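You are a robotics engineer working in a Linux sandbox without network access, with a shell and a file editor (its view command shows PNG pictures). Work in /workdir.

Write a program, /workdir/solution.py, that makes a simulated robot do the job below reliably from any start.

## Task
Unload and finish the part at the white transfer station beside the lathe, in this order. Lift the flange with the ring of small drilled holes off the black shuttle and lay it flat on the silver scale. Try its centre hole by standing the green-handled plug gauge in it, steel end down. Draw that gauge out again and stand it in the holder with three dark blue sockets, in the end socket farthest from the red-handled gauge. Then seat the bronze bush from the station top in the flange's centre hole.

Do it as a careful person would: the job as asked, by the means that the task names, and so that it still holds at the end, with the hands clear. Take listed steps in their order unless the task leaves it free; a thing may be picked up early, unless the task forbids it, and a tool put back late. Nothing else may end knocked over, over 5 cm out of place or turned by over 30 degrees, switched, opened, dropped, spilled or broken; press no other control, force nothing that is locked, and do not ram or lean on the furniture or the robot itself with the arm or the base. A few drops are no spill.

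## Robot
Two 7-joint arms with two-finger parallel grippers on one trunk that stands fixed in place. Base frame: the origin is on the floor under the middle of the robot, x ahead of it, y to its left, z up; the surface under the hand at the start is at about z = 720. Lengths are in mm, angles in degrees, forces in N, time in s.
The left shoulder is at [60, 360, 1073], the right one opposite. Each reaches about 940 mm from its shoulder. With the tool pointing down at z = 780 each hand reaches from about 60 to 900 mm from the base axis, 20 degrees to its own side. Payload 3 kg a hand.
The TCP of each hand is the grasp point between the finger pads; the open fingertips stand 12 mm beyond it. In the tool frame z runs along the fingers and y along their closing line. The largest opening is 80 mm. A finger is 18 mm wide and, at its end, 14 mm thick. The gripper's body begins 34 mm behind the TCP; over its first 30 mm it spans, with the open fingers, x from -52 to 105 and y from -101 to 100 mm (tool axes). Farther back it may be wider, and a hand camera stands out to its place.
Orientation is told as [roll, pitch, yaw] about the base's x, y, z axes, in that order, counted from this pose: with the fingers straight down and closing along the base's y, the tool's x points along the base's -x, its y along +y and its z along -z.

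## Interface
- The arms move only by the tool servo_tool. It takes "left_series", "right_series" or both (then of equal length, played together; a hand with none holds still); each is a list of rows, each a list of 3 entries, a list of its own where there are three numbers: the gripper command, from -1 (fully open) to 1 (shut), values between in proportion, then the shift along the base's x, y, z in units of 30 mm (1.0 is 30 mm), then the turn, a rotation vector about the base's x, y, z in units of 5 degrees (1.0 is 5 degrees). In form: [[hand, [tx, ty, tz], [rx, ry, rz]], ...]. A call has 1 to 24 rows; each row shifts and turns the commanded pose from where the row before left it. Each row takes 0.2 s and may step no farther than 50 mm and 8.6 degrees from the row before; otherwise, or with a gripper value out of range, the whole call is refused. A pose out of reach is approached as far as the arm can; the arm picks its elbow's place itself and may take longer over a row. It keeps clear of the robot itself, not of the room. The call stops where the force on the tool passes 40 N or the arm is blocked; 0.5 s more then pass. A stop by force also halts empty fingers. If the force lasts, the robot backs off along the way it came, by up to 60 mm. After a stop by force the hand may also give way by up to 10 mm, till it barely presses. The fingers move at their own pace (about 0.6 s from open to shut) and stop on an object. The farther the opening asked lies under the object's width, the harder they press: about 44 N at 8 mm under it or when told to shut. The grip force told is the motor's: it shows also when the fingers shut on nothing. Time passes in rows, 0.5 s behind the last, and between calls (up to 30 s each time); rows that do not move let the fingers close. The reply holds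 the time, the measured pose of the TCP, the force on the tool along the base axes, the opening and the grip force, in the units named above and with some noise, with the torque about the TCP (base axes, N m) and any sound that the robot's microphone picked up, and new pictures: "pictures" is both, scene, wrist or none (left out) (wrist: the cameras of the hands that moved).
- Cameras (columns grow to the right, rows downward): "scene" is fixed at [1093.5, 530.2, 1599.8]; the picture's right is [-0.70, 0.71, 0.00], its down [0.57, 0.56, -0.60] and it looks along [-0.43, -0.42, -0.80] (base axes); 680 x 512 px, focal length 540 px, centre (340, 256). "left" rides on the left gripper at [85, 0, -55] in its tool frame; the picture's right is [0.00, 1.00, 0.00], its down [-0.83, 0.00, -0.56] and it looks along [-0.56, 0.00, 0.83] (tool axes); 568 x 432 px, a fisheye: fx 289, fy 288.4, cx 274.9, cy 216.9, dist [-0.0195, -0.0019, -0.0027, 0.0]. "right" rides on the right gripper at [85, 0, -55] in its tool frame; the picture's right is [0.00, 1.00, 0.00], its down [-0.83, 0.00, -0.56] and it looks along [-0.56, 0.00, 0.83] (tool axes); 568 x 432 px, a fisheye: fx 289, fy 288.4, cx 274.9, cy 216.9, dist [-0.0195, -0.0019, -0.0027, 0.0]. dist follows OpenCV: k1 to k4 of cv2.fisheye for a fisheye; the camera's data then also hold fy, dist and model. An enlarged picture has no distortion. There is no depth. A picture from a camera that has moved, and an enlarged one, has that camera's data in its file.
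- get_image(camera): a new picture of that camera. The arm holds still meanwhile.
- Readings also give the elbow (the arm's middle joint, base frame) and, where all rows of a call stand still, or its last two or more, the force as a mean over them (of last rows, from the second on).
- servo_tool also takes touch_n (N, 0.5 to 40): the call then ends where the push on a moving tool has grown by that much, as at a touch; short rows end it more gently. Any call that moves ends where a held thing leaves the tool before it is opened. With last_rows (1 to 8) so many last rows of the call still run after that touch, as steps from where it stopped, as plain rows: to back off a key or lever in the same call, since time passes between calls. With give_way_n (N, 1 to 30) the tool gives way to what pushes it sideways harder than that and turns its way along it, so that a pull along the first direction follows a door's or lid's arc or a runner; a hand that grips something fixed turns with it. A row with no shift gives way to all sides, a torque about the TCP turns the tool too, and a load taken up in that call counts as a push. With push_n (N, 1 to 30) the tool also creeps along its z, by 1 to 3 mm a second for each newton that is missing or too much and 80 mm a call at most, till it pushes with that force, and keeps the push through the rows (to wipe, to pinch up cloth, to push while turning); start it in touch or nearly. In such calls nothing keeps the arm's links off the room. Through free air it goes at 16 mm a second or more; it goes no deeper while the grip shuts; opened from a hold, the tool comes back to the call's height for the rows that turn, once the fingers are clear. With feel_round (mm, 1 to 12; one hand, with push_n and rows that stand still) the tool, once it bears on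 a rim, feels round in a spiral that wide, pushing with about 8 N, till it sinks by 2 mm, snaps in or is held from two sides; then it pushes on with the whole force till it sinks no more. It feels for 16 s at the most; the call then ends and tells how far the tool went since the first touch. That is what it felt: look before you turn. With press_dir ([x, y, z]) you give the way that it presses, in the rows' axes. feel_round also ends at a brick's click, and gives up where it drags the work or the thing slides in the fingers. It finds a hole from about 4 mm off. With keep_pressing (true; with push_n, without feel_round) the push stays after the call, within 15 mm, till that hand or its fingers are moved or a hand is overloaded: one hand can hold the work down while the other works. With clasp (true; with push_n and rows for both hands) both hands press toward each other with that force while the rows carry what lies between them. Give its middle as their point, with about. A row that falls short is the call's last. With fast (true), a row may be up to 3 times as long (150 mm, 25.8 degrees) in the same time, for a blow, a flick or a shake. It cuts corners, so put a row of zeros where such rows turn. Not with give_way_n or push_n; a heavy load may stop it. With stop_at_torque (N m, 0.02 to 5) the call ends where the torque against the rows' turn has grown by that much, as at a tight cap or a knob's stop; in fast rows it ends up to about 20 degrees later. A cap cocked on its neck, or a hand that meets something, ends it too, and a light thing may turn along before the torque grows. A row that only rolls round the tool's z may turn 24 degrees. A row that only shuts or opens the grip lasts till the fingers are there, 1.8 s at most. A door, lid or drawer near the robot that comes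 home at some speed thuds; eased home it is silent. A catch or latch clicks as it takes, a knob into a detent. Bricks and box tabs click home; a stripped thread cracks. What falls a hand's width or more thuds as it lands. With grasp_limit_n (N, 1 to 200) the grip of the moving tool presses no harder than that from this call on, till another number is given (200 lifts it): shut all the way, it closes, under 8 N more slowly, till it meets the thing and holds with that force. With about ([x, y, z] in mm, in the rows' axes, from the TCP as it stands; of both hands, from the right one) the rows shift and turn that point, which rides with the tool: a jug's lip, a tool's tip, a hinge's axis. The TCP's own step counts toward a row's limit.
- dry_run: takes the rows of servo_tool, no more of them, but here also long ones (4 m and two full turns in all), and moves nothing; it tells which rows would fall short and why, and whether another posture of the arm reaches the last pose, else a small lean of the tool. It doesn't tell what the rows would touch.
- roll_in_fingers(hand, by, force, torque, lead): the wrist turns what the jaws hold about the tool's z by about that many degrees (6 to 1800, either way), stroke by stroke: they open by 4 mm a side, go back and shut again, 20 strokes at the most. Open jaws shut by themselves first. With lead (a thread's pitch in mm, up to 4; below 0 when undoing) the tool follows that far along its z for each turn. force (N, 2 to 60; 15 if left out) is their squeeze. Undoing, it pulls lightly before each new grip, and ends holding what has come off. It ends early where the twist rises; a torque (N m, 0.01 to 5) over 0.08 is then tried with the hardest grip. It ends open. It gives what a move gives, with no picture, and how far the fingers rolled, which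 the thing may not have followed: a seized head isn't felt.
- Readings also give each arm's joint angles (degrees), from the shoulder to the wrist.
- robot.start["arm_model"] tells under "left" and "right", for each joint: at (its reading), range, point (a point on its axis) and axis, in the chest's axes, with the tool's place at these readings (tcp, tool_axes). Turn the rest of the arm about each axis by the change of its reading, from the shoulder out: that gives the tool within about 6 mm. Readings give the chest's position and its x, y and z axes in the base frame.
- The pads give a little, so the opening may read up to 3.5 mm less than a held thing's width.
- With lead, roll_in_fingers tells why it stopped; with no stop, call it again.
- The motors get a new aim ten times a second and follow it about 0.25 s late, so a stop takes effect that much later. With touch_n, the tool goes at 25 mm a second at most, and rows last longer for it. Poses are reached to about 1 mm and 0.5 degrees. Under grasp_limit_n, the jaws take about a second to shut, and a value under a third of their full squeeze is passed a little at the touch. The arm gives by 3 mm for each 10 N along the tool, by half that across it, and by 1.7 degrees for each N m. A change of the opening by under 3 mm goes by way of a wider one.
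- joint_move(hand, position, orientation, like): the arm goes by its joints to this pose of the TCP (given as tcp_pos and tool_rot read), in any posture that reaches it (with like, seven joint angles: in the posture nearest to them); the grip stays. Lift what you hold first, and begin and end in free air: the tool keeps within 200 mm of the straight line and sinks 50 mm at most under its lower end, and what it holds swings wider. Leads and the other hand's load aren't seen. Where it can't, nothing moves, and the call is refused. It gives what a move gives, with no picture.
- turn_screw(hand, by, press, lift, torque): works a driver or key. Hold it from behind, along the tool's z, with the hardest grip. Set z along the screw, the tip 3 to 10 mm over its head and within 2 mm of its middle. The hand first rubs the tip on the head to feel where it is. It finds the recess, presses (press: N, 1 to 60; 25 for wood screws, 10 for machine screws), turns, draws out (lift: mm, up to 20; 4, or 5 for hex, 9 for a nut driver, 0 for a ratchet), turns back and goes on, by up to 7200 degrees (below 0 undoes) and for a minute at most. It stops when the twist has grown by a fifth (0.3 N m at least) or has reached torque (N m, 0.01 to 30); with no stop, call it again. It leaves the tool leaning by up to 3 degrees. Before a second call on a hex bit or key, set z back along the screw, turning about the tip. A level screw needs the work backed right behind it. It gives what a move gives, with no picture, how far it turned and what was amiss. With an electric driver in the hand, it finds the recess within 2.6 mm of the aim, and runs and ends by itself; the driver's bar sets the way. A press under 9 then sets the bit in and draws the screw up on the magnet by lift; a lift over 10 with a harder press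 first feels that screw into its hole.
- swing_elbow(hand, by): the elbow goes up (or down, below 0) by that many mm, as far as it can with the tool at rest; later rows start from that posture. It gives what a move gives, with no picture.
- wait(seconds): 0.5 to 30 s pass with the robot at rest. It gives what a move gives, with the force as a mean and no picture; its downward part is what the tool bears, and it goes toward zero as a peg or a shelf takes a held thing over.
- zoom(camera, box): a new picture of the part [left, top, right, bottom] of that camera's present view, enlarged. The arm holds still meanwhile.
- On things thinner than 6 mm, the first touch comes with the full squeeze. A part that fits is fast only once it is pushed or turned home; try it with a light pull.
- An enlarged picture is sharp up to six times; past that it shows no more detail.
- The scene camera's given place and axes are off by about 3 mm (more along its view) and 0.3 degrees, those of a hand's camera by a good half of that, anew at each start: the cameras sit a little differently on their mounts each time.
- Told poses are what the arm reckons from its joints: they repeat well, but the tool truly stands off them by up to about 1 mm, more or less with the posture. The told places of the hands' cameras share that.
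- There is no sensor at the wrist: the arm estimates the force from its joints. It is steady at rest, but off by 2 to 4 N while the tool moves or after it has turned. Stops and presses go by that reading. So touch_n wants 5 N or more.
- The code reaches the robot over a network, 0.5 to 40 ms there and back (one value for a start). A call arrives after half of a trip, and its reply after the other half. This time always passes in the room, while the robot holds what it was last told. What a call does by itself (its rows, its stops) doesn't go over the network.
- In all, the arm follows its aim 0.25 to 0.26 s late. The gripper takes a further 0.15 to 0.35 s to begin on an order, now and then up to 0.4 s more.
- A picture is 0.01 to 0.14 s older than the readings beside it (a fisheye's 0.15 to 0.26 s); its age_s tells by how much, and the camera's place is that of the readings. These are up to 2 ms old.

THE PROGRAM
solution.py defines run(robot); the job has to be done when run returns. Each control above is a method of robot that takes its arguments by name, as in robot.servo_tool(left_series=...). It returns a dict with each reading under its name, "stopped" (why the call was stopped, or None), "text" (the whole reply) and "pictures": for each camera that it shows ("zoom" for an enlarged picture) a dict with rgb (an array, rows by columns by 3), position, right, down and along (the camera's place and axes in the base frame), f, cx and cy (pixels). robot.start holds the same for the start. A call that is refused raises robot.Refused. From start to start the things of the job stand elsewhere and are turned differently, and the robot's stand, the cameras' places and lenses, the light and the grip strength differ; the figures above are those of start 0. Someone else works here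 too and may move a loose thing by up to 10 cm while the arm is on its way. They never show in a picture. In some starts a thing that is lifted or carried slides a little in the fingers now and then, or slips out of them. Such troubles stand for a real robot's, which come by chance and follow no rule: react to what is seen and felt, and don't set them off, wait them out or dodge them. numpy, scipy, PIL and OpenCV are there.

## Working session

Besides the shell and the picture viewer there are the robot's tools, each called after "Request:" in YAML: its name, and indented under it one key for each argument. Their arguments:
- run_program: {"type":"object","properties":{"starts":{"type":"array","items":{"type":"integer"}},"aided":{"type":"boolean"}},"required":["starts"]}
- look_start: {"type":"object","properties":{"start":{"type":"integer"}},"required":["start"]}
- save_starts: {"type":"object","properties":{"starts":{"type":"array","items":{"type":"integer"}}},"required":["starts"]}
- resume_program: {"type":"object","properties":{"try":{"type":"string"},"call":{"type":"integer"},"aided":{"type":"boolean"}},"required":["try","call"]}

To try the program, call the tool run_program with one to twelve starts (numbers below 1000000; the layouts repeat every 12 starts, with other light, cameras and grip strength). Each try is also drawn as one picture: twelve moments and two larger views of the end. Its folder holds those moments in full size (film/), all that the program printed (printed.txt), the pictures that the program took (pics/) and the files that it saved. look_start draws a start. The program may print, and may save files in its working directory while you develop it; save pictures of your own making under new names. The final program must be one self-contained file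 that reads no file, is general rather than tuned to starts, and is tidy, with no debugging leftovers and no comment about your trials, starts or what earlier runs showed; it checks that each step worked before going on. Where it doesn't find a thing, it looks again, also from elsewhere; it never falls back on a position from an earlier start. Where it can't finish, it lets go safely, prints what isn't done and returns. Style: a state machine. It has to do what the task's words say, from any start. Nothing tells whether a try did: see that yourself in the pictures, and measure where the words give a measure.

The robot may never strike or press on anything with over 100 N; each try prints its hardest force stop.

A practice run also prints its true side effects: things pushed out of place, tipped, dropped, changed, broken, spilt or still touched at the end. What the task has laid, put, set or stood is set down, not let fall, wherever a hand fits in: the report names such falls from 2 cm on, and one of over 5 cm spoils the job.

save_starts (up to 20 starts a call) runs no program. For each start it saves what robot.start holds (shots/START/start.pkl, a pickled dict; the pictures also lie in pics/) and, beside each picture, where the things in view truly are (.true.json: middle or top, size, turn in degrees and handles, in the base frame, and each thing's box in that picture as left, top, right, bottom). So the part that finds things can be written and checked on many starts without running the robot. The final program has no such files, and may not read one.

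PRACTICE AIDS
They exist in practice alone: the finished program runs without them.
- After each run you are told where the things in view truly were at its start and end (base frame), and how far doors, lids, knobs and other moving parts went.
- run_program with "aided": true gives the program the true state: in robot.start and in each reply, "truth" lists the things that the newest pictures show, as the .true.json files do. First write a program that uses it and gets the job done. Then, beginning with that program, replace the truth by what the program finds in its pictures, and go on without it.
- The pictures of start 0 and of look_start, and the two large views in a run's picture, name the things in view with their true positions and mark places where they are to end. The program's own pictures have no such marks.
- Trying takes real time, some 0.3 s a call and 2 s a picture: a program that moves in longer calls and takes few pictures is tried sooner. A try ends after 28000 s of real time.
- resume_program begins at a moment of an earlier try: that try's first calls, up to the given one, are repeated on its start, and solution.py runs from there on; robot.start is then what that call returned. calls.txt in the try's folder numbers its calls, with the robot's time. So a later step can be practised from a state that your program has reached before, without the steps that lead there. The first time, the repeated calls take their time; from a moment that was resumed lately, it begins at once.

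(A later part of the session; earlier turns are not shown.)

```bash
cd /workdir/dev; cat debug.py off.py lib.py show.sh rep.py mkres.py; ls; ls ../runs
```

```text
# ================= development wrapper
import pickle, time, functools, traceback, builtins, base64, zlib, re
np.set_printoptions(precision=1,suppress=True,linewidth=200,legacy='1.25')
NAMES={FLANGE:'drilled flange',SCALE:'parts scale',HOLDER:'gauge holder',RED_GAUGE:'red plug gauge',GAUGE:'green plug gauge',BUSH:'bronze bush'}
HALF={FLANGE:16,SCALE:9,HOLDER:16.5,RED_GAUGE:57.5,GAUGE:57.5,BUSH:14}
DBG=[]; RESUME=None; EXPERIMENT=None
def dbg(*a): DBG.append(' '.join(str(x) for x in a))
def print(*a): dbg(*a)
def say(*a): dbg(*a); builtins.print(*a)
class Spy:
    def __init__(s,r,start=None):
        s.r=r; s.start=start or r.start; s.Refused=r.Refused; s.T={}; s.n=0; s.clock=0; s.fresh=set(); s.eat(r.start)
    def eat(s,rep):
        if rep.get('truth'): s.fresh=set()
        for t in rep.get('truth') or []:
            o=s.T.get(t['name']); s.fresh.add(t['name']); t['held']=t['name']==NAMES.get(JOB and JOB.held)
            if o and 'centre' in t and np.abs(np.subtract(t['centre'],o['centre'])).max()>2.5 and not t['held'] and 'tare' not in t['name']:
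                dbg('      TRUTH','put' if o.get('held') else 'moved',t['name'],o['centre'],'->',t['centre'],'tilt',t.get('tilt'))
            s.T[t['name']]=t
    def __getattr__(s,k):
        f=getattr(s.r,k)
        def g(**kw):
            rep=f(**kw); s.n+=1; s.eat(rep); s.clock=rep.get('clock',s.clock); s.last=rep
            LOG.append(('call',s.n,k,kw,{a:b for a,b in rep.items() if a not in('pictures','truth')}))
            for p in (rep.get('pictures') or {}).values(): p['call']=s.n
            if k=='servo_tool':
                h='left' if 'left_series' in kw else 'right'; o=' '.join('%s=%s'%(a,b) for a,b in kw.items() if 'series' not in a and a!='press_dir' and b!=200)
                snd=[l for l in rep['text'].split('\n') if 'sound' in l or 'heard' in l or 'first touch' in l or 'leant' in l]
                if rep['stopped'] or o or snd: dbg('      #%d'%s.n,h,o,np.array(rep[h+'_tcp_pos']+rep[h+'_tool_rot']),'F',np.array(rep[h+'_contact_force']),'w',rep[h+'_width'],(rep['stopped'] or '')[:130],snd or '')
            return rep
        return g
JOB=None; LOG=[]
def versus(name,place):
    t=JOB.robot.T.get(NAMES[name]); c=carry_points(place,UP[None]*HALF[name])[0]
    return '%s %s tilt %.1f'%(name,c,slant(axis_of(place)))+(' err %s true tilt %s%s'%(c-t['centre'],t['tilt'],'' if NAMES[name] in JOB.robot.fresh else ' (old)') if t else '')
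def wrapm(cls,name,after=None,before=None):
    f=getattr(cls,name,None)
    if not f: return
    @functools.wraps(f)
    def g(self,*a,**k):
        b=before(self,*a,**k) if before else None
        t=time.process_time(); r=f(self,*a,**k)
        if after: after(self,r,b,time.process_time()-t,*a,**k)
        return r
    setattr(cls,name,g)
def freeze(x,j):
    if isinstance(x,Arm): return ('@arm',j.arms.index(x))
    if isinstance(x,tuple) and hasattr(x,'_fields'): return ('@nt',type(x).__name__,{k:freeze(v,j) for k,v in x._asdict().items()})
    if isinstance(x,Counter): return ('@counter',[(freeze(k,j),v) for k,v in x.items()])
    if isinstance(x,list): return [freeze(v,j) for v in x]
    if isinstance(x,dict): return {k:freeze(v,j) for k,v in x.items()}
    return None if isinstance(x,View) or callable(x) else copy.deepcopy(x)
def thaw(x,j):
    if isinstance(x,tuple) and x and isinstance(x[0],str):
        if x[0]=='@arm': return j.arms[x[1]]
        if x[0]=='@nt':
            if x[1]=='Step': return next(s for s in STEPS if (s.thing,s.support)==(x[2]['thing'],x[2]['support']))
            c=globals()[x[1]]; return c(*[thaw(x[2].get(k),j) for k in c._fields])
        if x[0]=='@counter': return Counter({thaw(k,j):v for k,v in x[1]})
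    if isinstance(x,list): return [thaw(v,j) for v in x]
    if isinstance(x,dict): return {k:thaw(v,j) for k,v in x.items()}
    return x
def parts(j): return [j,j.bench,*j.arms,j.scene,*j.eyes.values()]
def snapshot(j):
    return [{k:freeze(v,j) for k,v in o.__dict__.items() if k not in('robot','arms','eyes','scene','bench','first','balls','column')} for o in parts(j)]
def restore(robot,snap):
    c=Camera.__init__
    def init(s,robot,name,arm=None): s.robot=robot
    Camera.__init__=init; j=Job(robot); Camera.__init__=c
    for o,d in zip(parts(j),snap): o.__dict__.update({k:thaw(v,j) for k,v in d.items()})
    return j
def state_hook(nm):
    def b(self):
        dbg('== #%d t=%.0f cpu=%.0f %s [%s -> %s] %s at %s'%(self.robot.n,self.robot.clock,time.process_time(),nm,self.step.thing,self.step.support,self.arm.name,self.arm.pose),'w',self.arm.width)
        LOG.append(('state',self.robot.n,nm,snapshot(self),dict(self.robot.T)))
    return b
for nm in 'survey locate approach grip lift carry align lower enter swing_up check_scale release press_home verify recover finish give_up nudge'.split(): wrapm(Job,nm,before=state_hook(nm))
def _rev(self,r,b,t,view,names):
    ch=[n for n in self.places if n not in b[0] or self.places[n] is not b[0][n]]
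    for n in ch:
        t_=JOB.robot.T.get(NAMES[n]); e=np.linalg.norm(carry_points(self.places[n],UP[None]*HALF[n])[0]-t_['centre']) if t_ else 0
        if n not in b[0] or n in b[1] or np.linalg.norm(origin_of(self.places[n])-origin_of(b[0][n]))>5 or e>5: dbg('    review #%s: %s g%.1f'%(view.call,versus(n,self.places[n]),self.grains[n]))
    if self.missing-b[1]: dbg('    review #%s: now missing'%view.call,self.missing-b[1])
    if t>6: dbg('    review took %.1f'%t)
wrapm(Bench,'review',_rev,lambda self,*a:(dict(self.places),set(self.missing)))
TR=[]
wrapm(Bench,'track',lambda self,r,b,t,*a,**k:TR.append(round(float(r.score),2)))
wrapm(Job,'check_scale',lambda *a:dbg('    scale ok',TR),lambda *a:TR.clear())
wrapm(Cell,'inspect',lambda self,r,b,t,n,*a:dbg('    inspect #%d'%self.robot.n,versus(n,r),TR[:6]),lambda *a:TR.clear())
wrapm(Cell,'measure_hold',lambda self,r,b,t,*a:dbg('    hold #%d'%self.robot.n,pose_of(self.hold),versus(self.held,self.held_place()),TR[:6]),lambda *a:TR.clear())
wrapm(Options,'best_way',lambda self,r,b,t,p:dbg('    way',*((r.arm.name,'hold',pose_of(r.hold)[[1,2,4]],'pick',np.rint(r.pick).astype(int).tolist(),'put',np.rint(r.put).astype(int).tolist(),r.support,r.side) if r.cost<1e9 else ()),'cost %.0f of %d (%.1fs)'%(r.cost,len(p),t)))
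wrapm(Planner,'route',lambda self,r,b,t,*a:dbg('    route',self.build.name,r and ' '.join(str(np.rint(c).astype(int).tolist()) for c in r[1:]),'room %.0f'%min(self.room(self.line(a,b)).min() for a,b in zip(r,r[1:])) if r else '','(%.1fs)'%t))
def _view(self,r,b,t,picture,blockers=()):
    r.call=picture.get('call',0)
    if JOB: LOG.append(('view',r.call,self.name,{**{k:v for k,v in picture.items() if k!='rgb'},'png':cv2.imencode('.png',picture['rgb'])[1]},snapshot(JOB),{k:JOB.robot.T[k] for k in JOB.robot.fresh}))
wrapm(Camera,'view',_view)
def run(robot):
    global JOB
    try:
        if RESUME:
            st,n,nm,snap,T=pickle.loads(zlib.decompress(base64.b64decode(RESUME)))
            spy=Spy(robot,st); spy.n=n; spy.T=T; JOB=restore(spy,snap); JOB.survey=getattr(JOB,nm)
        else: JOB=Job(Spy(robot))
        if EXPERIMENT: EXPERIMENT(JOB)
        else: JOB.run()
    except Exception: say(traceback.format_exc())
    finally:
        pickle.dump(({k:v for k,v in JOB.robot.start.items() if k!='pictures'},LOG),open('log.pkl','wb'))
        open('dbg.txt','w').write('\n'.join(DBG)+'\n')
        builtins.print('cpu %.0f'%time.process_time(),dict(Counter(re.sub('^[^:]*: ','',l)[:60] for l in DBG if l.startswith('Setback'))),[l[:40] for l in DBG if l.startswith(('Not done','The '))],'LEANT'*any('leant' in l for l in DBG))
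"""offline access to logs: job(run,call) rebuilds the Job at a state; view(run,call)"""
from lib import *
import lib, builtins
exec(open('/workdir/dev/debug.py').read().split('def state_hook')[0].replace('def print(*a): dbg(*a)',''),lib.__dict__)
from lib import *
_c={}
def log(run):
    if run not in _c: _c.clear(); _c[run]=pickle.load(open(f'/workdir/runs/{run}/log.pkl','rb'))
    return _c[run]
class R:
    Refused=KeyError
    def __init__(s,st): s.start=st
def job(run,call):
    st,L=log(run); e=[e for e in L if e[0]=='state' and e[1]>=call][0]
    j=restore(R(st),e[3]); j.T=e[4]; return j
def getview(run,call):
    st,L=log(run); e=[e for e in L if e[0]=='view' and e[1]>=call][0]
    j=restore(R(st),e[4]); j.T=e[5]; p=dict(e[3]); p['rgb']=cv2.imdecode(p['png'],1)
    cam=j.scene if e[2]=='scene' else j.eyes[j.arms[e[2]=='right']]
    cam.take=lambda b:cam.view(p,b); v=j.take(cam); v.cam=e[2]; v.call=e[1]
    return j,v
def views(run): return [(e[1],e[2][0]+('z' if 'zoom' in [c[2] for c in log(run)[1] if c[0]=='call' and c[1]==e[1]] else '')) for e in log(run)[1] if e[0]=='view']
def sheet(ims,cols,out='/workdir/dev/a.png',w=520):
    h=int(w*0.76); S=np.zeros((h*((len(ims)+cols-1)//cols),w*cols,3),np.uint8)
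    for k,(t,im) in enumerate(ims):
        s=min(w/im.shape[1],h/im.shape[0]); im=cv2.resize(im,(int(im.shape[1]*s),int(im.shape[0]*s)),interpolation=cv2.INTER_AREA); cv2.putText(im,str(t),(4,14),0,0.5,(0,255,255),1)
        S[k//cols*h:,k%cols*w:][:im.shape[0],:im.shape[1]]=im
    cv2.imwrite(out,S)
if __name__=='__main__':
    ims=[]
    for a in sys.argv[1:]:
        if '_' in a: run=a; continue
        j,v=getview(run,int(a)); ims.append((f'{run} {v.call}',draw(v,[],1,False)))
    if ims: sheet(ims,min(3,len(ims)) if len(ims)!=4 else 2)
    else: print(' '.join('%d%s'%x for x in views(run)))
import glob, pickle, json, sys, time
sys.path.insert(0,'/workdir/dev')
exec(compile(''.join(open(f).read() for f in sorted(glob.glob('/workdir/dev/src/*.py'))),'/workdir/dev/all.py','exec'))
open('/workdir/dev/all.py','w').write(''.join(open(f).read() for f in sorted(glob.glob('/workdir/dev/src/*.py'))))
from tab import truth
from mont import mont
from geo import loadpic
np.set_printoptions(precision=2,suppress=True,linewidth=200)
def start(s): return pickle.load(open(f'/workdir/shots/{s}/start.pkl','rb'))
def draw(view,items,s=2,crop=True,g=0.7):
    im=cv2.resize(view.rgb[:,:,::-1].astype(np.uint8),None,fx=s,fy=s,interpolation=cv2.INTER_CUBIC); im=(255*(im/255.)**g).astype(np.uint8); allp=[]
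    for shape,place in items:
        m=match_edges(view,shape,place,0.8)
        if m is None: continue
        px=view.pixels(carry_points(place,m.points)); allp.append(px)
        for p,mi,w in zip(px,m.misses,m.weights):
            cv2.circle(im,tuple(int(x) for x in ((p+0.5)*s-0.5)*8),8,(0,255,0) if abs(mi)<max(1.1,shape.slack/view.grain(origin_of(place))) and w>0.3 else (0,0,255),-1,cv2.LINE_AA,3)
    if crop and allp:
        a=np.vstack(allp); lo=np.maximum(a.min(0)-15,0)*s; hi=(a.max(0)+15)*s; im=im[int(lo[1]):int(hi[1]),int(lo[0]):int(hi[0])]
    return np.ascontiguousarray(im)

def calib(c,T):
    v=View(c,c['position'])
    f=max((fit_shape([v],OPEN_FINGERS,T@frame([k*0.83,y,-k*0.56]),[3,3,3,0,0,0],4) for k in(-3,0,3) for y in(-1.5,1.5)),key=lambda f:f.score)
    return (origin_of(T)-origin_of(f.frame))@T[:3,:3],f
def tool(rd,h): return frame_of(list(rd[h+'_tcp_pos'])+list(rd[h+'_tool_rot']))
def tframe(t):
    R=turn(UP*t['yaw'])
    if t['tilt']>10 and 'flange' in t['name']: R=R@turn([0,-15.2,0])
    return frame(t['centre'],R)@frame([0,0,-t['size'][2]/2])
def runviews(run,s):
    d=start(s); off={h:calib(d['pictures'][h],tool(d,h))[0] for h in('left','right')}
    out=[]
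    for _,cam,c,rd,tr in pickle.load(open(f'/workdir/runs/{run}/log.pkl','rb')):
        h=[h for h in off if np.linalg.norm(c['position']-np.array(rd[h+'_tcp_pos']))<130]
        T=tool(rd,h[0]) if h else None
        v=View(c,c['position']+(T[:3,:3]@off[h[0]] if h else 0),colour_cast(d['pictures'][h[0] if h else 'scene']))
        if h:
            w=rd[h[0]+'_width']/2
            v.blockers=placed([box((-32,32),(-110,110),(-100,-34))]+[b for s_ in(-1,1) for b in (box((-10,10),sorted((s_*(w+0.5),s_*(w+16))),(-8,12)),box((-11,11),sorted((s_*(w+7),s_*(w+30))),(-35,-6)))],T)
        v.T=T; v.cam=cam; v.truth={t['name']:t for t in tr or []}
        out.append(v)
    return out
def sframe(s):
    f=truth(s)['drilled flange']; R=turn(UP*(f['yaw']+90)); o=np.array(f['centre'])+R@[0,0.7,0]; o[2]=720
    return frame(o,R)
def startviews(s,cams=('scene','left','right')):
    d=start(s); out=[]
    for h in cams:
        c=d['pictures'][h]
        if h=='scene': v=View(c,c['position'],colour_cast(c))
        else:
            T=tool(d,h); w=40
            v=View(c,c['position']+T[:3,:3]@calib(c,T)[0],colour_cast(c),placed([box((-32,32),(-110,110),(-100,-34))]+[b for s_ in(-1,1) for b in (box((-10,10),sorted((s_*(w+0.5),s_*(w+16))),(-8,12)),box((-11,11),sorted((s_*(w+7),s_*(w+30))),(-35,-6)))],T))
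        v.cam=h; out.append(v)
    return out
NAMES={FLANGE:'drilled flange',SCALE:'parts scale',HOLDER:'gauge holder',RED_GAUGE:'red plug gauge',GAUGE:'green plug gauge',BUSH:'bronze bush'}
def truth2(s):
    T={}
    for k in (s%12,s%12+12):
        if k<20: T.update(truth(k))
    return T
#!/bin/bash
# show.sh run from to
f=$(ls /workdir/runs/$1/dbg.txt /workdir/runs/$1/printed.txt 2>/dev/null | head -1)
sed -e 's/np.float64(\([0-9.]*\))/\1/g; s/stopped in row \([0-9]*\) ([a-z]* hand): /STOP /; s/the force on the tool changed by as much as was asked.*/touch/; s/; the commanded pos[e ]*//; s/Setback while going to [^:]*:/SETBACK/; s/  */ /g; s/green gauge/G/g; s/\[ /[/g; s/true tilt/tt/; s/the [a-z]* tool went since the first touch/went/' $f | grep -v "^ route" | awk -v a=${2:-0} -v b=${3:-9999} '{ if (match($0,/#[0-9]+/)) {n=substr($0,RSTART+1,RLENGTH-1)+0; if(n>0)c=n}; if (c>=a && c<=b) print }' | cut -c1-${W:-190}
import glob
def rep(n,*pairs):
    p=glob.glob(f'/workdir/dev/src/{n}_*.py')[0]; s=open(p).read()
    for a,b in zip(pairs[::2],pairs[1::2]):
        assert s.count(a)==1,(s.count(a),a)
        s=s.replace(a,b)
    open(p,'w').write(s)
"""mkres.py run call [state] -> resume.py"""
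import pickle,sys,zlib,base64
st,L=pickle.load(open(f'/workdir/runs/{sys.argv[1]}/log.pkl','rb'))
e=[e for e in L if e[0]=='state' and e[1]==int(sys.argv[2])][0]
open('/workdir/dev/resume.py','w').write('RESUME=%r\n'%base64.b64encode(zlib.compress(pickle.dumps((st,e[1],(sys.argv[3:] or [e[2]])[0],e[3],e[4])))))
print(e[1:3])
a.png
all.py
b.png
base.py
build.sh
calls.py
cmds.py
debug.py
e1.py
geo.py
hist
lib.py
m0.png
m1.png
mkres.py
mont.py
o1.txt
o2.txt
off.py
rep.py
resume.py
show.sh
sim.py
src
st.py
t1.py
t10.py
t11.py
t12.py
t13.py
t14.py
t15.py
t16.py
t17.py
t2.py
t20.py
t21.py
t3.py
t4.py
t5.py
t6.py
t7.py
t8.py
t9.py
tab.py
x1.py
x2.py
x3.py
002_start8
003_start9
004_start0
005_start9
006_start9
007_start9
008_start9
009_start0
009_start1
009_start10
009_start11
009_start2
009_start21
009_start3
009_start4
009_start5
009_start6
009_start7
009_start8
010_start1
011_start1
012_start1
013_start1
014_start5
015_start11
015_start2
015_start5
```

Request:
run_program:
  starts: [24,25,27,28,30,31,32,33,34]
  aided: true

```text
start 24: the program ran to its end; ended at 409 s after 251 calls; force stops 0; side effects: none; picture: runs/016_start24/film.png
truly, at the start (base frame, mm): drilled flange middle [807.0, 381.0, 798.0], turned -45.0 degrees; parts scale middle [904.0, 144.0, 729.0], turned -105.0 degrees; green plug gauge middle [605.0, -26.0, 777.0], turned 162.0 degrees; drilled flange bore top [809.0, 379.0, 783.0], turned 11.0 degrees; left gauge socket top [515.0, -51.0, 728.0], turned -45.0 degrees; bronze bush middle [744.0, -181.0, 734.0], turned 104.0 degrees; red plug gauge middle [597.0, -133.0, 785.0], turned -46.0 degrees; gauge holder middle [556.0, -92.0, 736.0], turned -45.0 degrees; parts scale tare button middle [807.0, 113.0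, 739.0], slid to -0.0 (shut 0.0, open 2.0)
truly, at the end (base frame, mm): drilled flange middle [885.0, 140.0, 754.0], turned 75.0 degrees; parts scale middle [904.0, 144.0, 729.0], turned -105.0 degrees; green plug gauge middle [514.0, -53.0, 785.0], turned -17.0 degrees; drilled flange bore top [885.0, 140.0, 738.0], turned 130.0 degrees; left gauge socket top [515.0, -51.0, 728.0], turned -45.0 degrees; bronze bush middle [884.0, 140.0, 753.0], turned 23.0 degrees; shuttle middle [806.0, 382.0, 757.0], slid to 0.0 (shut 0.0, open 340.0)
truly, parts that move: parts scale tare button slides from 0 (shut) to 2 (open) mm: -0 at the start, -0 to -0 on the way, -0 at the end; shuttle slides from 0 (shut) to 340 (open) mm: 0 at the start, 0 to 0 on the way, 0 at the end; lathe emergency stop slides from 0 (shut) to 7 (open) mm: 0 at the start, 0 to 0 on the way, 0 at the end; shuttle valve turns from -40 (shut) to 40 (open) degrees: -40 at the start, -40 to -40 on the way, -40 at the end; station air cock turns from 0 (shut) to 90 (open) degrees: 90 at the start, 90 to 90 on the way, 90 at the end
cpu 61 {'no hand can take the flange there.': 1, 'the bush does not go down.': 2} ['The job is done.']

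start 25: the program ran to its end; ended at 387 s after 247 calls; force stops 0; side effects: none; picture: runs/016_start25/film.png
truly, at the start (base frame, mm): drilled flange middle [840.0, 149.0, 798.0], turned -90.0 degrees; parts scale middle [783.0, -131.0, 729.0], turned -16.0 degrees; green plug gauge middle [324.0, 179.0, 777.0], turned 142.0 degrees; drilled flange bore top [840.0, 145.0, 783.0], turned -34.0 degrees; left gauge socket top [360.0, 95.0, 728.0], turned -90.0 degrees; bronze bush middle [437.0, -7.0, 734.0], turned 111.0 degrees; socket middle [340.0, 318.0, 734.0], turned -90.0 degrees; parts scale tare button middle [813.0, -229.0, 739.0], slid to -0.0 (shut 0.0, open 2.0); red plug gauge middle [360.0, -23.0, 785.0], turned -90.0 degrees; shuttle middle [840.0, 150.0, 757.0], slid to 0.0 (shut 0.0, open 340.0); gauge holder middle [360.0, 37.0, 736.0], turned -90.0 degrees
truly, at the end (base frame, mm): drilled flange middle [776.0, -134.0, 754.0], turned -127.0 degrees; parts scale middle [783.0, -131.0, 729.0], turned -16.0 degrees; green plug gauge middle [360.0, 95.0, 785.0], turned 161.0 degrees; drilled flange bore top [776.0, -134.0, 738.0], turned -72.0 degrees; left gauge socket top [360.0, 95.0, 728.0], turned -90.0 degrees; bronze bush middle [776.0, -134.0, 753.0], turned -1.0 degrees
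truly, parts that move: parts scale tare button slides from 0 (shut) to 2 (open) mm: -0 at the start, -0 to -0 on the way, -0 at the end; shuttle slides from 0 (shut) to 340 (open) mm: 0 at the start, 0 to 0 on the way, 0 at the end; shuttle valve turns from -40 (shut) to 40 (open) degrees: -40 at the start, -40 to -40 on the way, -40 at the end; station air cock turns from 0 (shut) to 90 (open) degrees: 90 at the start, 90 to 90 on the way, 90 at the end
cpu 59 {'the fingers met something before they were round the flange.': 5} ['The job is done.']

start 27: the program ran to its end; ended at 349 s after 201 calls; force stops 0; side effects: none; picture: runs/016_start27/film.png
truly, at the start (base frame, mm): drilled flange middle [771.0, 346.0, 798.0], turned -45.0 degrees; parts scale middle [875.0, 97.0, 729.0], turned 8.0 degrees; green plug gauge middle [356.0, 23.0, 777.0], turned 120.0 degrees; drilled flange bore top [774.0, 343.0, 783.0], turned 11.0 degrees; left gauge socket top [480.0, -86.0, 728.0], turned -45.0 degrees; bronze bush middle [733.0, -176.0, 734.0], turned -73.0 degrees; red plug gauge middle [562.0, -168.0, 785.0], turned -46.0 degrees; gauge holder middle [521.0, -127.0, 736.0], turned -45.0 degrees; shuttle middle [770.0, 347.0, 757.0], slid to 0.0 (shut 0.0, open 340.0); socket middle [310.0, 56.0, 734.0], turned -45.0 degrees
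truly, at the end (base frame, mm): drilled flange middle [862.0, 101.0, 754.0], turned 65.0 degrees; parts scale middle [875.0, 97.0, 729.0], turned 8.0 degrees; green plug gauge middle [481.0, -86.0, 785.0], turned 25.0 degrees; drilled flange bore top [862.0, 101.0, 738.0], turned 120.0 degrees; left gauge socket top [480.0, -86.0, 728.0], turned -45.0 degrees; bronze bush middle [862.0, 101.0, 753.0], turned -159.0 degrees; shuttle middle [770.0, 347.0, 757.0], slid to 0.0 (shut 0.0, open 340.0)
truly, parts that move: shuttle slides from 0 (shut) to 340 (open) mm: 0 at the start, 0 to 0 on the way, 0 at the end; parts scale tare button slides from 0 (shut) to 2 (open) mm: -0 at the start, -0 to -0 on the way, -0 at the end; station air cock turns from 0 (shut) to 90 (open) degrees: 90 at the start, 90 to 90 on the way, 90 at the end; shuttle valve turns from -40 (shut) to 40 (open) degrees: -40 at the start, -40 to -40 on the way, -40 at the end
cpu 60 {} ['The job is done.']

start 28: the program ran to its end; ended at 250 s after 168 calls; force stops 1, the hardest at 40 N; side effects: none; picture: runs/016_start28/film.png
truly, at the start (base frame, mm): drilled flange middle [790.0, -301.0, 798.0], turned -90.0 degrees; parts scale middle [628.0, -551.0, 729.0], turned 62.0 degrees; green plug gauge middle [335.0, -220.0, 777.0], turned 151.0 degrees; drilled flange bore top [790.0, -305.0, 783.0], turned -34.0 degrees; left gauge socket top [310.0, -364.0, 728.0], turned -90.0 degrees; bronze bush middle [444.0, -407.0, 734.0], turned 84.0 degrees; red plug gauge middle [310.0, -482.0, 785.0], turned -90.0 degrees; gauge holder middle [310.0, -422.0, 736.0], turned -90.0 degrees; socket middle [290.0, -140.0, 734.0], turned -90.0 degrees; parts scale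 tare button middle [730.0, -543.0, 739.0], slid to -0.0 (shut 0.0, open 2.0)
truly, at the end (base frame, mm): drilled flange middle [626.0, -560.0, 754.0], turned 95.0 degrees; parts scale middle [628.0, -551.0, 729.0], turned 62.0 degrees; green plug gauge middle [310.0, -364.0, 785.0], turned 144.0 degrees; drilled flange bore top [626.0, -560.0, 738.0], turned 150.0 degrees; left gauge socket top [310.0, -364.0, 728.0], turned -90.0 degrees; bronze bush middle [626.0, -560.0, 753.0], turned 86.0 degrees; parts scale tare button middle [730.0, -543.0, 739.0], slid to -0.0 (shut 0.0, open 2.0); red plug gauge middle [310.0, -482.0, 785.0], turned -90.0 degrees; gauge holder middle [310.0, -422.0, 736.0], turned -90.0 degrees
truly, parts that move: parts scale tare button slides from 0 (shut) to 2 (open) mm: -0 at the start, -0 to -0 on the way, -0 at the end; shuttle slides from 0 (shut) to 340 (open) mm: 0 at the start, 0 to 0 on the way, 0 at the end; station air cock turns from 0 (shut) to 90 (open) degrees: 90 at the start, 90 to 90 on the way, 90 at the end; shuttle valve turns from -40 (shut) to 40 (open) degrees: -40 at the start, -40 to -40 on the way, -40 at the end
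cpu 36 {} ['The job is done.']

start 30: the program ran to its end; ended at 298 s after 205 calls; force stops 0; side effects: flange doesn't lie flat; picture: runs/016_start30/film.png
truly, at the start (base frame, mm): drilled flange middle [771.0, 346.0, 798.0], turned -45.0 degrees; parts scale middle [882.0, 168.0, 729.0], turned 126.0 degrees; green plug gauge middle [407.0, 35.0, 777.0], turned -46.0 degrees; drilled flange bore top [774.0, 343.0, 783.0], turned 11.0 degrees; left gauge socket top [457.0, -19.0, 728.0], turned -45.0 degrees; bronze bush middle [658.0, -46.0, 734.0], turned 33.0 degrees; red plug gauge middle [540.0, -101.0, 785.0], turned -45.0 degrees; gauge holder middle [498.0, -60.0, 736.0], turned -45.0 degrees
truly, at the end (base frame, mm): drilled flange middle [756.0, 108.0, 746.0], turned 71.0 degrees; parts scale middle [882.0, 168.0, 729.0], turned 126.0 degrees; green plug gauge middle [660.0, -66.0, 733.0], turned -99.0 degrees; drilled flange bore top [760.0, 111.0, 731.0], turned 125.0 degrees; left gauge socket top [449.0, -29.0, 728.0], turned -40.0 degrees; bronze bush middle [668.0, -26.0, 734.0], turned 27.0 degrees; shuttle middle [771.0, 347.0, 757.0], slid to 0.0 (shut 0.0, open 340.0)
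truly, parts that move: shuttle slides from 0 (shut) to 340 (open) mm: 0 at the start, 0 to 0 on the way, 0 at the end; parts scale tare button slides from 0 (shut) to 2 (open) mm: -0 at the start, -0 to -0 on the way, -0 at the end; station air cock turns from 0 (shut) to 90 (open) degrees: 90 at the start, 90 to 90 on the way, 90 at the end; shuttle valve turns from -40 (shut) to 40 (open) degrees: -40 at the start, -40 to -40 on the way, -40 at the end
cpu 60 {'the arm did not get through (it fell short).': 1, 'the holder is not where it was seen.': 1, 'the green gauge is not in the fingers.': 1, 'no hand can take the green gauge there.': 12} ['Not done: stand the green gauge in the h']

start 31: the program ran to its end; ended at 292 s after 184 calls; force stops 0; side effects: none; picture: runs/016_start31/film.png
truly, at the start (base frame, mm): drilled flange middle [771.0, 346.0, 798.0], turned -45.0 degrees; parts scale middle [928.0, 151.0, 729.0], turned 129.0 degrees; green plug gauge middle [324.0, 58.0, 777.0], turned -6.0 degrees; drilled flange bore top [774.0, 343.0, 783.0], turned 11.0 degrees; left gauge socket top [468.0, -29.0, 728.0], turned -45.0 degrees; bronze bush middle [395.0, 19.0, 734.0], turned -76.0 degrees; red plug gauge middle [550.0, -112.0, 785.0], turned -45.0 degrees; gauge holder middle [509.0, -70.0, 736.0], turned -45.0 degrees; socket middle [296.0, 115.0, 734.0], turned -45.0 degrees
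truly, at the end (base frame, mm): drilled flange middle [880.0, 158.0, 754.0], turned 78.0 degrees; parts scale middle [928.0, 151.0, 729.0], turned 129.0 degrees; green plug gauge middle [468.0, -29.0, 785.0], turned -95.0 degrees; drilled flange bore top [880.0, 158.0, 738.0], turned 133.0 degrees; left gauge socket top [468.0, -29.0, 728.0], turned -45.0 degrees; bronze bush middle [880.0, 158.0, 753.0], turned -102.0 degrees; shuttle middle [771.0, 347.0, 757.0], slid to 0.0 (shut 0.0, open 340.0)
truly, parts that move: shuttle slides from 0 (shut) to 340 (open) mm: 0 at the start, 0 to 0 on the way, 0 at the end; parts scale tare button slides from 0 (shut) to 2 (open) mm: -0 at the start, -0 to -0 on the way, -0 at the end; station air cock turns from 0 (shut) to 90 (open) degrees: 90 at the start, 90 to 90 on the way, 90 at the end; shuttle valve turns from -40 (shut) to 40 (open) degrees: -40 at the start, -40 to -40 on the way, -40 at the end
cpu 39 {'the bush does not go down.': 1} ['The job is done.']

start 32: the program ran to its end; ended at 283 s after 171 calls; force stops 0; side effects: none; picture: runs/016_start32/film.png
truly, at the start (base frame, mm): drilled flange middle [840.0, 149.0, 798.0], turned -90.0 degrees; parts scale middle [756.0, -110.0, 729.0], turned 156.0 degrees; green plug gauge middle [357.0, 176.0, 777.0], turned 44.0 degrees; drilled flange bore top [840.0, 145.0, 783.0], turned -34.0 degrees; left gauge socket top [360.0, 106.0, 728.0], turned -90.0 degrees; bronze bush middle [390.0, -195.0, 734.0], turned 70.0 degrees; socket middle [340.0, 329.0, 734.0], turned -90.0 degrees; parts scale tare button middle [741.0, -9.0, 739.0], slid to -0.0 (shut 0.0, open 2.0); red plug gauge middle [360.0, -11.0, 785.0],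 turned -90.0 degrees; gauge holder middle [360.0, 48.0, 736.0], turned -90.0 degrees
truly, at the end (base frame, mm): drilled flange middle [749.0, -113.0, 754.0], turned -127.0 degrees; parts scale middle [756.0, -110.0, 729.0], turned 156.0 degrees; green plug gauge middle [360.0, 106.0, 785.0], turned 64.0 degrees; drilled flange bore top [749.0, -113.0, 738.0], turned -72.0 degrees; left gauge socket top [360.0, 106.0, 728.0], turned -90.0 degrees; bronze bush middle [749.0, -113.0, 753.0], turned 61.0 degrees
truly, parts that move: parts scale tare button slides from 0 (shut) to 2 (open) mm: -0 at the start, -0 to -0 on the way, -0 at the end; shuttle slides from 0 (shut) to 340 (open) mm: 0 at the start, 0 to 0 on the way, 0 at the end; shuttle valve turns from -40 (shut) to 40 (open) degrees: -40 at the start, -40 to -40 on the way, -40 at the end; station air cock turns from 0 (shut) to 90 (open) degrees: 90 at the start, 90 to 90 on the way, 90 at the end
cpu 48 {'the fingers met something before they were round the flange.': 1} ['The job is done.']

start 33: the program ran to its end; ended at 1061 s after 532 calls; force stops 0; side effects: none; picture: runs/016_start33/film.png
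truly, at the start (base frame, mm): drilled flange middle [771.0, 346.0, 798.0], turned -45.0 degrees; parts scale middle [810.0, 101.0, 729.0], turned 109.0 degrees; green plug gauge middle [356.0, 101.0, 777.0], turned 7.0 degrees; drilled flange bore top [774.0, 343.0, 783.0], turned 11.0 degrees; left gauge socket top [468.0, -29.0, 728.0], turned -45.0 degrees; bronze bush middle [603.0, -47.0, 734.0], turned -150.0 degrees; red plug gauge middle [551.0, -112.0, 785.0], turned -45.0 degrees; shuttle middle [770.0, 347.0, 757.0], slid to 0.0 (shut 0.0, open 340.0); gauge holder middle [509.0, -70.0, 736.0], turned -45.0 degrees
truly, at the end (base frame, mm): drilled flange middle [766.0, 69.0, 754.0], turned 10.0 degrees; parts scale middle [772.0, 65.0, 729.0], turned 109.0 degrees; green plug gauge middle [468.0, -29.0, 785.0], turned -95.0 degrees; drilled flange bore top [766.0, 69.0, 738.0], turned 65.0 degrees; left gauge socket top [468.0, -29.0, 728.0], turned -45.0 degrees; bronze bush middle [767.0, 69.0, 753.0], turned -148.0 degrees; shuttle middle [770.0, 347.0, 757.0], slid to 0.0 (shut 0.0, open 340.0)
truly, parts that move: shuttle slides from 0 (shut) to 340 (open) mm: 0 at the start, 0 to 0 on the way, 0 at the end; parts scale tare button slides from 0 (shut) to 2 (open) mm: -0 at the start, -0 to -0 on the way, -0 at the end; jog handwheel turns from 0 (shut) to 360 (open) degrees: 0 at the start, 0 to 0 on the way, 0 at the end; shuttle valve turns from -40 (shut) to 40 (open) degrees: -40 at the start, -40 to -40 on the way, -40 at the end; station air cock turns from 0 (shut) to 90 (open) degrees: 90 at the start, 90 to 90 on the way, 90 at the end
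cpu 287 {'not found: scale.': 6, 'no hand can take the flange there.': 2, 'the green gauge does not go down.': 1} ['The job is done.']

start 34: the program ran to its end; ended at 257 s after 169 calls; force stops 0; side effects: none; picture: runs/016_start34/film.png
truly, at the start (base frame, mm): drilled flange middle [840.0, 149.0, 798.0], turned -90.0 degrees; parts scale middle [716.0, -42.0, 729.0], turned 69.0 degrees; green plug gauge middle [350.0, 192.0, 777.0], turned 29.0 degrees; drilled flange bore top [840.0, 145.0, 783.0], turned -34.0 degrees; left gauge socket top [328.0, 50.0, 728.0], turned -90.0 degrees; bronze bush middle [599.0, -205.0, 734.0], turned 24.0 degrees; parts scale tare button middle [816.0, -22.0, 739.0], slid to -0.0 (shut 0.0, open 2.0); socket middle [308.0, 270.0, 734.0], turned -90.0 degrees; red plug gauge middle [328.0, -66.0, 785.0], turned -91.0 degrees; shuttle middle [840.0, 150.0, 757.0], slid to 0.0 (shut 0.0, open 340.0)
truly, at the end (base frame, mm): drilled flange middle [720.0, -40.0, 754.0], turned -143.0 degrees; parts scale middle [716.0, -42.0, 729.0], turned 69.0 degrees; green plug gauge middle [328.0, 50.0, 785.0], turned -17.0 degrees; drilled flange bore top [720.0, -40.0, 738.0], turned -88.0 degrees; left gauge socket top [328.0, 50.0, 728.0], turned -90.0 degrees; bronze bush middle [720.0, -40.0, 753.0], turned 26.0 degrees
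truly, parts that move: parts scale tare button slides from 0 (shut) to 2 (open) mm: -0 at the start, -0 to -0 on the way, -0 at the end; shuttle slides from 0 (shut) to 340 (open) mm: 0 at the start, 0 to 0 on the way, 0 at the end; station air cock turns from 0 (shut) to 90 (open) degrees: 90 at the start, 90 to 90 on the way, 90 at the end; shuttle valve turns from -40 (shut) to 40 (open) degrees: -40 at the start, -40 to -40 on the way, -40 at the end
cpu 42 {'the bush or something near it is not where it was seen.': 1} ['The job is done.']
```

```bash
cd /workdir/dev; bash show.sh 016_start30 | head -120
```

```text
== #0 t=0 cpu=1 survey [flange -> scale] left at [306.1 700.1 1061.3 0. 0. 0. ] w 79.9
 review #7: scale [884.3 165.9 729. ] tilt 0.0 err [2.3 -2.1 0. ] tt 0 g1.5
 review #7: red gauge [540.7 -99.9 785.5] tilt 0.0 err [0.7 1.1 0.5] tt 0 g1.4
 review #7: holder [499.4 -58.2 736.5] tilt 0.0 err [1.4 1.8 0.5] tt 0 g1.3
 review #7: bush [658.6 -46.4 734. ] tilt 0.0 err [0.6 -0.4 0. ] tt 0 g1.3
 review #3: flange [769.5 340.1 799.2] tilt 14.8 err [-1.5 -5.9 1.2] tt 15 g2.3
 review #1: G [401.6 33.6 777.5] tilt 0.0 err [-5.4 -1.4 0.5] tt 0 g2.6
== #7 t=14 cpu=6 locate [flange -> scale] left at [656.7 88.3 974.2 0. 0.3 -44.9] w 79.9
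 way left hold [51.5 20. 0. ] pick [804, 378, 803, 0, -15, -43] put [826, 180, 758, 0, 0, 75] scale 0 cost 36 of 2 (0.5s)
 review #9: flange [772.3 346.1 799.9] tilt 17.4 err [1.3 0.1 1.9] tt 15 g0.9
 way left hold [51.5 20. 0. ] pick [806, 385, 805, 2, -17, -44] put [826, 180, 758, 0, 0, 75] scale 0 cost 40 of 2 (0.3s)
== #9 t=22 cpu=8 approach [flange -> scale] left at [767.6 342.5 974.5 -0.1 0.2 -43.7] w 79.9
 inspect #11 flange [771.3 346.4 797.6] tilt 15.4 err [0.3 0.4 -0.4] tt 15 [0.7, 0.69]
== #11 t=27 cpu=9 grip [flange -> scale] left at [806. 384.5 850.2 2. -17.4 -43.7] w 79.9
 #14 left touch_n=10.0 [805.7 383.5 801.2 -1. -15.4 -43.2] F [-0.4 0.8 -0.9] w 79.9 
== #18 t=42 cpu=9 lift [flange -> scale] left at [806.3 384.6 800.2 -0.5 -15.3 -43.7] w 75.2
 hold #21 [-0.5 51.5 19.4 0.3 0.5 0. ] flange [771.7 346.4 845. ] tilt 16.1 err [1.7 0.4 -0. ] tt 15 [0.61, 0.82]
== #21 t=46 cpu=9 carry [flange -> scale] left at [806.4 384.5 847.8 -0.1 -15.6 -43.8] w 75.2
 way left hold [51.5 19.4 0.5] pick [806, 384, 851, -1, -15, -44] put [826, 180, 757, 0, 1, 75] scale 0 cost 38 of 1 (0.2s)
 hold #25 [-0.4 52. 19.4 0.3 0.5 0. ] flange [805.3 272.2 831.6] tilt 11.3 err [0.3 0.2 -0.4] tt 11 [0.8, 0.75]
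 way left hold [52. 19.4 0.5] pick [812, 324, 838, 0, -11, -8] put [825, 180, 757, 0, 1, 75] scale 0 cost 36 of 1 (0.2s)
== #26 t=55 cpu=10 check_scale [flange -> scale] left at [824.7 180.1 806.9 1.2 0.4 75.1] w 75.2
 scale ok [0.87]
== #28 t=55 cpu=11 align [flange -> scale] left at [824.7 180.1 806.9 1.2 0.4 75.1] w 75.2
 hold #30 [0.5 52.3 19.4 0.3 0.5 0. ] flange [875.1 166.2 802.6] tilt 0.9 err [0.1 0.2 -0.4] tt 1 [0.68, 0.75, 0.74]
== #32 t=60 cpu=12 lower [flange -> scale] left at [825.4 181.2 763.3 0.5 0.8 75.5] w 75.2
 #33 left touch_n=10.0 [827.9 181.2 756.5 -0.4 0.1 75.5] F [-2.4 0. 4.7] w 75.2 
== #33 t=62 cpu=12 release [flange -> scale] left at [827.9 181.2 756.5 -0.4 0.1 75.5] w 75.2
== #35 t=68 cpu=12 verify [flange -> scale] left at [824.8 181.7 794.7 -0.2 0.4 75.4] w 79.9
 review #38: scale [882.5 166.2 729. ] tilt 0.0 err [0.5 -1.8 0. ] tt 0 g1.2
 inspect #38 flange [877.7 166.6 754. ] tilt 0.0 err [0.7 -1.4 0. ] tt 0 [0.76, 0.7]
Done: lay the flange on the scale.
== #38 t=74 cpu=13 locate [G -> flange] left at [803.2 167.5 968.5 0.3 0.4 0.5] w 79.9
 way left hold [0. 92. 20.] pick [405, 35, 812, 0, 20, 4] put [878, 167, 830, 0, 20, -190] flange -1 cost 4 of 14 (0.1s)
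SETBACK the arm did not get through (it fell short).
== #39 t=81 cpu=13 recover [G -> flange] left at [402.3 36. 967.7 0.5 0.4 3.8] w 79.9
== #41 t=83 cpu=13 locate [G -> flange] left at [402.4 36. 967.7 0.5 0.4 3.8] w 79.9
 way left hold [0. 92. 20.] pick [405, 35, 812, 0, 20, 4] put [878, 167, 830, 0, 20, -190] flange -1 cost 4 of 14 (0.2s)
== #41 t=83 cpu=14 approach [G -> flange] left at [402.4 36. 967.7 0.5 0.4 3.8] w 79.9
 inspect #44 G [408.6 35.6 777.5] tilt 0.0 err [1.6 0.6 0.5] tt 0 [0.96]
== #44 t=86 cpu=14 grip [G -> flange] left at [404. 35.5 857.6 -0. 19.9 4.3] w 50.0
 #49 left touch_n=10.0 [408.6 35.9 812.3 0. 19.9 3.8] F [1.5 -0.4 0.7] w 50.0 
== #51 t=96 cpu=14 lift [G -> flange] left at [408.7 35.4 812.3 -0.3 20.3 3.7] w 16.7
 hold #55 [-0.5 -0.2 92. -0. 20. -0. ] G [409.1 35.4 826.6] tilt 0.5 err [1.1 0.4 0.6] tt 0 [0.85, 0.84]
== #55 t=100 cpu=15 carry [G -> flange] left at [408.9 35.4 861.1 -0.3 20.4 3.7] w 16.7
 way left hold [-0.2 92. 20. ] pick [409, 36, 862, 0, 20, 4] put [878, 167, 830, 0, 20, -190] flange -1 cost 4 of 1 (0.0s)
 hold #61 [1.9 -1.4 90.8 -0.3 20.7 -0.1] G [736.3 126.8 840.3] tilt 0.4 err [2.3 -0.2 1.3] tt 0 [0.77, 0.85]
 way left hold [-1.4 90.8 20.7] pick [734, 127, 874, 0, 20, -131] put [877, 168, 829, 0, 21, -190] flange -1 cost 2 of 1 (0.0s)
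== #62 t=114 cpu=17 align [G -> flange] left at [876.7 167.2 877.6 -0.4 21. -190.2] w 16.1
 hold #65 [3.1 -0.5 90.8 -0.3 20.7 -0.1] G [879.8 166.2 844.4] tilt 0.3 err [1.8 -0.8 1.4] tt 1 [0.89, 0.89]
 inspect #65 flange [878.9 166.4 754. ] tilt 0.0 err [1.9 -1.6 0. ] tt 0 [0.62, 0.67]
 hold #71 [3.3 -0.3 90.8 -0.3 20.7 -0.1] G [879.7 166.8 827.4] tilt 0.1 err [1.7 -1.2 1.4] tt 0 [0.84, 0.84]
 inspect #71 flange [879.1 166.8 754. ] tilt 0.0 err [2.1 -1.2 0. ] tt 0 [0.69, 0.72]
== #72 t=124 cpu=22 enter [G -> flange] left at [875.5 168.1 861.2 -0.4 20.7 -190.6] w 15.5
 TRUTH moved drilled flange [877.0, 168.0, 754.0] -> [878.0, 171.0, 754.0] tilt 0
== #74 t=131 cpu=22 lower [G -> flange] left at [875.6 171.4 852.7 0. 21. -190.3] w 15.5
 #75 left touch_n=10.0 [876.3 171.2 830.6 -0.1 20.8 169.7] F [1.1 -0.8 1.5] w 15.5 STOP touch
== #75 t=134 cpu=22 release [G -> flange] left at [876.3 171.2 830.6 -0.1 20.8 -190.3] w 15.5
== #77 t=138 cpu=22 verify [G -> flange] left at [875.5 171.1 875.4 -0.1 20.8 -190.3] w 50.5
 inspect #80 G [878.9 170. 795.5] tilt 0.0 err [1.9 -1. 0.5] tt 0 [0.89]
 inspect #80 flange [879.1 170.5 754. ] tilt 0.0 err [2.1 -0.5 0. ] tt 0 [0.78, 0.67]
Done: stand the G in the flange's centre hole.
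== #80 t=140 cpu=23 locate [G -> holder] left at [875.5 171.1 875.4 -0.1 20.8 -190.3] w 50.5
 way left hold [0. 92. 20.] pick [879, 170, 830, 0, 20, -187] put [459, -17, 820, 0, 20, -95] holder 0 cost 2 of 5 (0.1s)
== #80 t=140 cpu=23 approach [G -> holder] left at [875.5 171.1 875.4 -0.1 20.8 -190.3] w 50.5
 inspect #83 G [879. 170.5 795.5] tilt 0.0 err [2. -0.5 0.5] tt 0 [0.91]
== #83 t=143 cpu=24 grip [G -> holder] left at [878.1 170.1 875.3 -0.1 20. -186.7] w 50.5
 #87 left touch_n=10.0 [879.3 170.7 830.3 -0.1 20. 173.3] F [0.8 0.8 0.7] w 50.5 
== #89 t=152 cpu=24 lift [G -> holder] left at [879.4 170.8 830.5 -0.1 20. -186.7] w 15.5
 hold #94 [6.3 -1.2 87.8 0.4 25.5 0.2] G [882.5 169.6 849. ] tilt 5.6 err [5.5 -1.4 27. ] tt 0 [0.35, 0.48, 0.47]
== #94 t=156 cpu=26 carry [G -> holder] left at [879.3 170.9 879.7 -0.1 20. -186.7] w 15.4
 way left hold [-1.2 87.8 25.5] pick [879, 171, 880, 0, 20, -187] put [458, -23, 816, 0, 26, -85] holder 0 cost 2 of 1 (0.0s)
 TRUTH moved drilled flange [877.0, 171.0, 754.0] -> [756.0, 108.0, 746.0] tilt 19
 review #97: flange [750.9 106.6 739.3] tilt 18.8 err [-5.1 -1.4 -6.7] tt 19 g2.1
 hold #101 [6.3 -1.2 87.8 0.4 25.5 0.2] G [583.4 37.3 839.3] tilt 1.3 err [-4.6 -11.7 27.3] tt 17 [0.32, 0.39, 0.51]
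 review #98: flange [756.9 106.2 746.2] tilt 20.3 err [0.9 -1.8 0.2] tt 19 g0.9
 way left hold [-1.2 87.8 25.5] pick [580, 33, 870, 0, 24, -114] put [458, -23, 816, 0, 26, -85] holder 0 cost 1 of 1 (0.0s)
 TRUTH moved gauge holder [498.0, -60.0, 736.0] -> [493.0, -66.0, 736.0] tilt 0
 TRUTH moved red plug gauge [540.0, -101.0, 785.0] -> [538.0, -104.0, 785.0] tilt 0
== #102 t=172 cpu=30 align [G -> holder] left at [458.8 -23.4 865.3 -0. 25.7 -85.3] w 15.3
 hold #106 [1.6 -1.7 114.5 -0.7 8.1 -0.2] G [459.5 -4.4 811.6] tilt 17.6 err [1.5 -0.4 2.6] tt 18 [0.23, 0.32, 0.85]
SETBACK the holder is not where it was seen.
== #107 t=173 cpu=33 recover [G -> holder] left at [458.8 -23.3 865.4 -0. 25.7 -85.3] w 15.3
== #108 t=177 cpu=33 carry [G -> holder] left at [458.6 -23.4 885.7 0.6 25.4 -85.1] w 15.3
 review #109: holder [491.6 -65.9 736.5] tilt 0.0 err [-1.4 0.1 0.5] tt 0 g2.5
 way left hold [-1.7 114.5 8.1] pick [458, -23, 886, 0, 26, -85] put [446, -30, 842, -1, 8, -81] holder 0 cost 0 of 1 (0.0s)
 hold #114 [1.1 -1.5 116.1 -0.2 7.7 -0.1] G [457.4 -8.5 830.3] tilt 14.7 err [1.4 0.5 1.3] tt 15 [0.86, 0.92]
 way left hold [-1.5 116.1 7.7] pick [456, -24, 887, 0, 23, -84] put [578, -4, 836, 0, 8, -80] None 0 cost 8 of 1 (2.2s)
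== #115 t=186 cpu=37 align [G -> holder] left at [577.8 -4.2 884.9 -0.1 8. -79.9] w 15.3
 hold #118 [1. -1.7 116.1 -0.2 7.7 -0.1] G [579.3 -2.6 826.4] tilt 0.3 err [1.3 0.4 1.4] tt 1 [0.88, 0.88]
== #120 t=191 cpu=37 lower [G -> holder] left at [577.8 -4. 842.4 -0.1 8. -79.9] w 15.3
 #121 left touch_n=10.0 [578.6 -4.2 837.8 -0.1 8. -79.9] F [1. -0.3 -1.3] w 15.3 STOP touch
== #121 t=192 cpu=37 release [G -> holder] left at [578.6 -4.2 837.8 -0.1 8. -79.9] w 15.3
== #124 t=197 cpu=39 locate [G -> holder] left at [577.5 -3.6 883. -0.1 7.9 -79.9] w 50.3
 way left hold [0. 92. 20.] pick [578, -3, 812, 0, 20, -68] put [450, -28, 820, 0, 20, -71] holder 0 cost 0 of 14 (0.3s)
== #124 t=197 cpu=40 approach [G -> holder] left at [577.5 -3.6 883. -0.1 7.9 -79.9] w 50.3
 inspect #127 G [578.8 -2.8 777.5] tilt 0.0 err [1.8 -0.8 0.5] tt 0 [0.95]
== #127 t=201 cpu=42 grip [G -> holder] left at [577.1 -2.6 857.2 -0. 19.9 -67.7] w 50.3
 #132 left touch_n=10.0 [578.7 -3.2 812.2 0. 19.9 -67.7] F [-0.6 -1.1 0. ] w 50.3 
== #134 t=212 cpu=42 lift [G -> holder] left at [578.7 -3.2 812.2 -0.1 19.9 -67.7] w 16.8
 hold #138 [1.4 -1.3 90.9 0.3 20.3 0.1] G [579.4 -1.6 827.6] tilt 0.5 err [1.4 0.4 1.6] tt 0 [0.8, 0.88]
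== #138 t=216 cpu=43 carry [G -> holder] left at [578.8 -3.1 861. -0. 19.9 -67.7] w 16.8
 way left hold [-1.3 90.9 20.3] pick [579, -3, 862, 0, 20, -68] put [449, -30, 819, 0, 20, -71] holder 0 cost 0 of 1 (0.0s)
SETBACK the G is not in the fingers.
== #139 t=218 cpu=43 recover [G -> holder] left at [566.8 -6.1 862.5 -0. 19.9 -68.2] w 0.0
 TRUTH put green plug gauge [620.0, -86.0, 765.0] -> [660.0, -66.0, 733.0] tilt 95
 TRUTH moved bronze bush [658.0, -46.0, 734.0] -> [668.0, -26.0, 734.0] tilt 0
== #141 t=220 cpu=43 locate [G -> holder] left at [566.8 -5.2 862.5 -0.1 19.9 -68.2] w 50.3
 review #142: bush [665.6 -27.4 734. ] tilt 0.0 err [-2.4 -1.4 -0. ] tt 0 g2.2
 review #147: G [661.7 -67.6 731.6] tilt 95.8 err [1.7 -1.6 -1.4] tt 95 g1.1
 way cost inf of 0 (0.0s)
SETBACK no hand can take the G there.
== #147 t=235 cpu=45 recover [G -> holder] right at [567.2 -4.8 975.1 0. 0. 0. ] w 79.9
== #149 t=238 cpu=45 locate [G -> holder] right at [567.2 -4.9 975.2 0. 0. 0. ] w 79.9
 review #150: holder [491.7 -66.1 736.5] tilt 0.0 err [-1.3 -0.1 0.5] tt 0 g2.5
 review #152: G [660.8 -67.2 733.4] tilt 91.4 err [0.8 -1.2 0.4] tt 95 g1.0
 way cost inf of 0 (0.0s)
SETBACK no hand can take the G there.
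== #152 t=241 cpu=46 recover [G -> holder] right at [659.4 -64.1 974.8 0. 0. 0. ] w 79.9
== #154 t=244 cpu=46 locate [G -> holder] right at [659.3 -64.1 974.8 0. 0. 0. ] w 79.9
```

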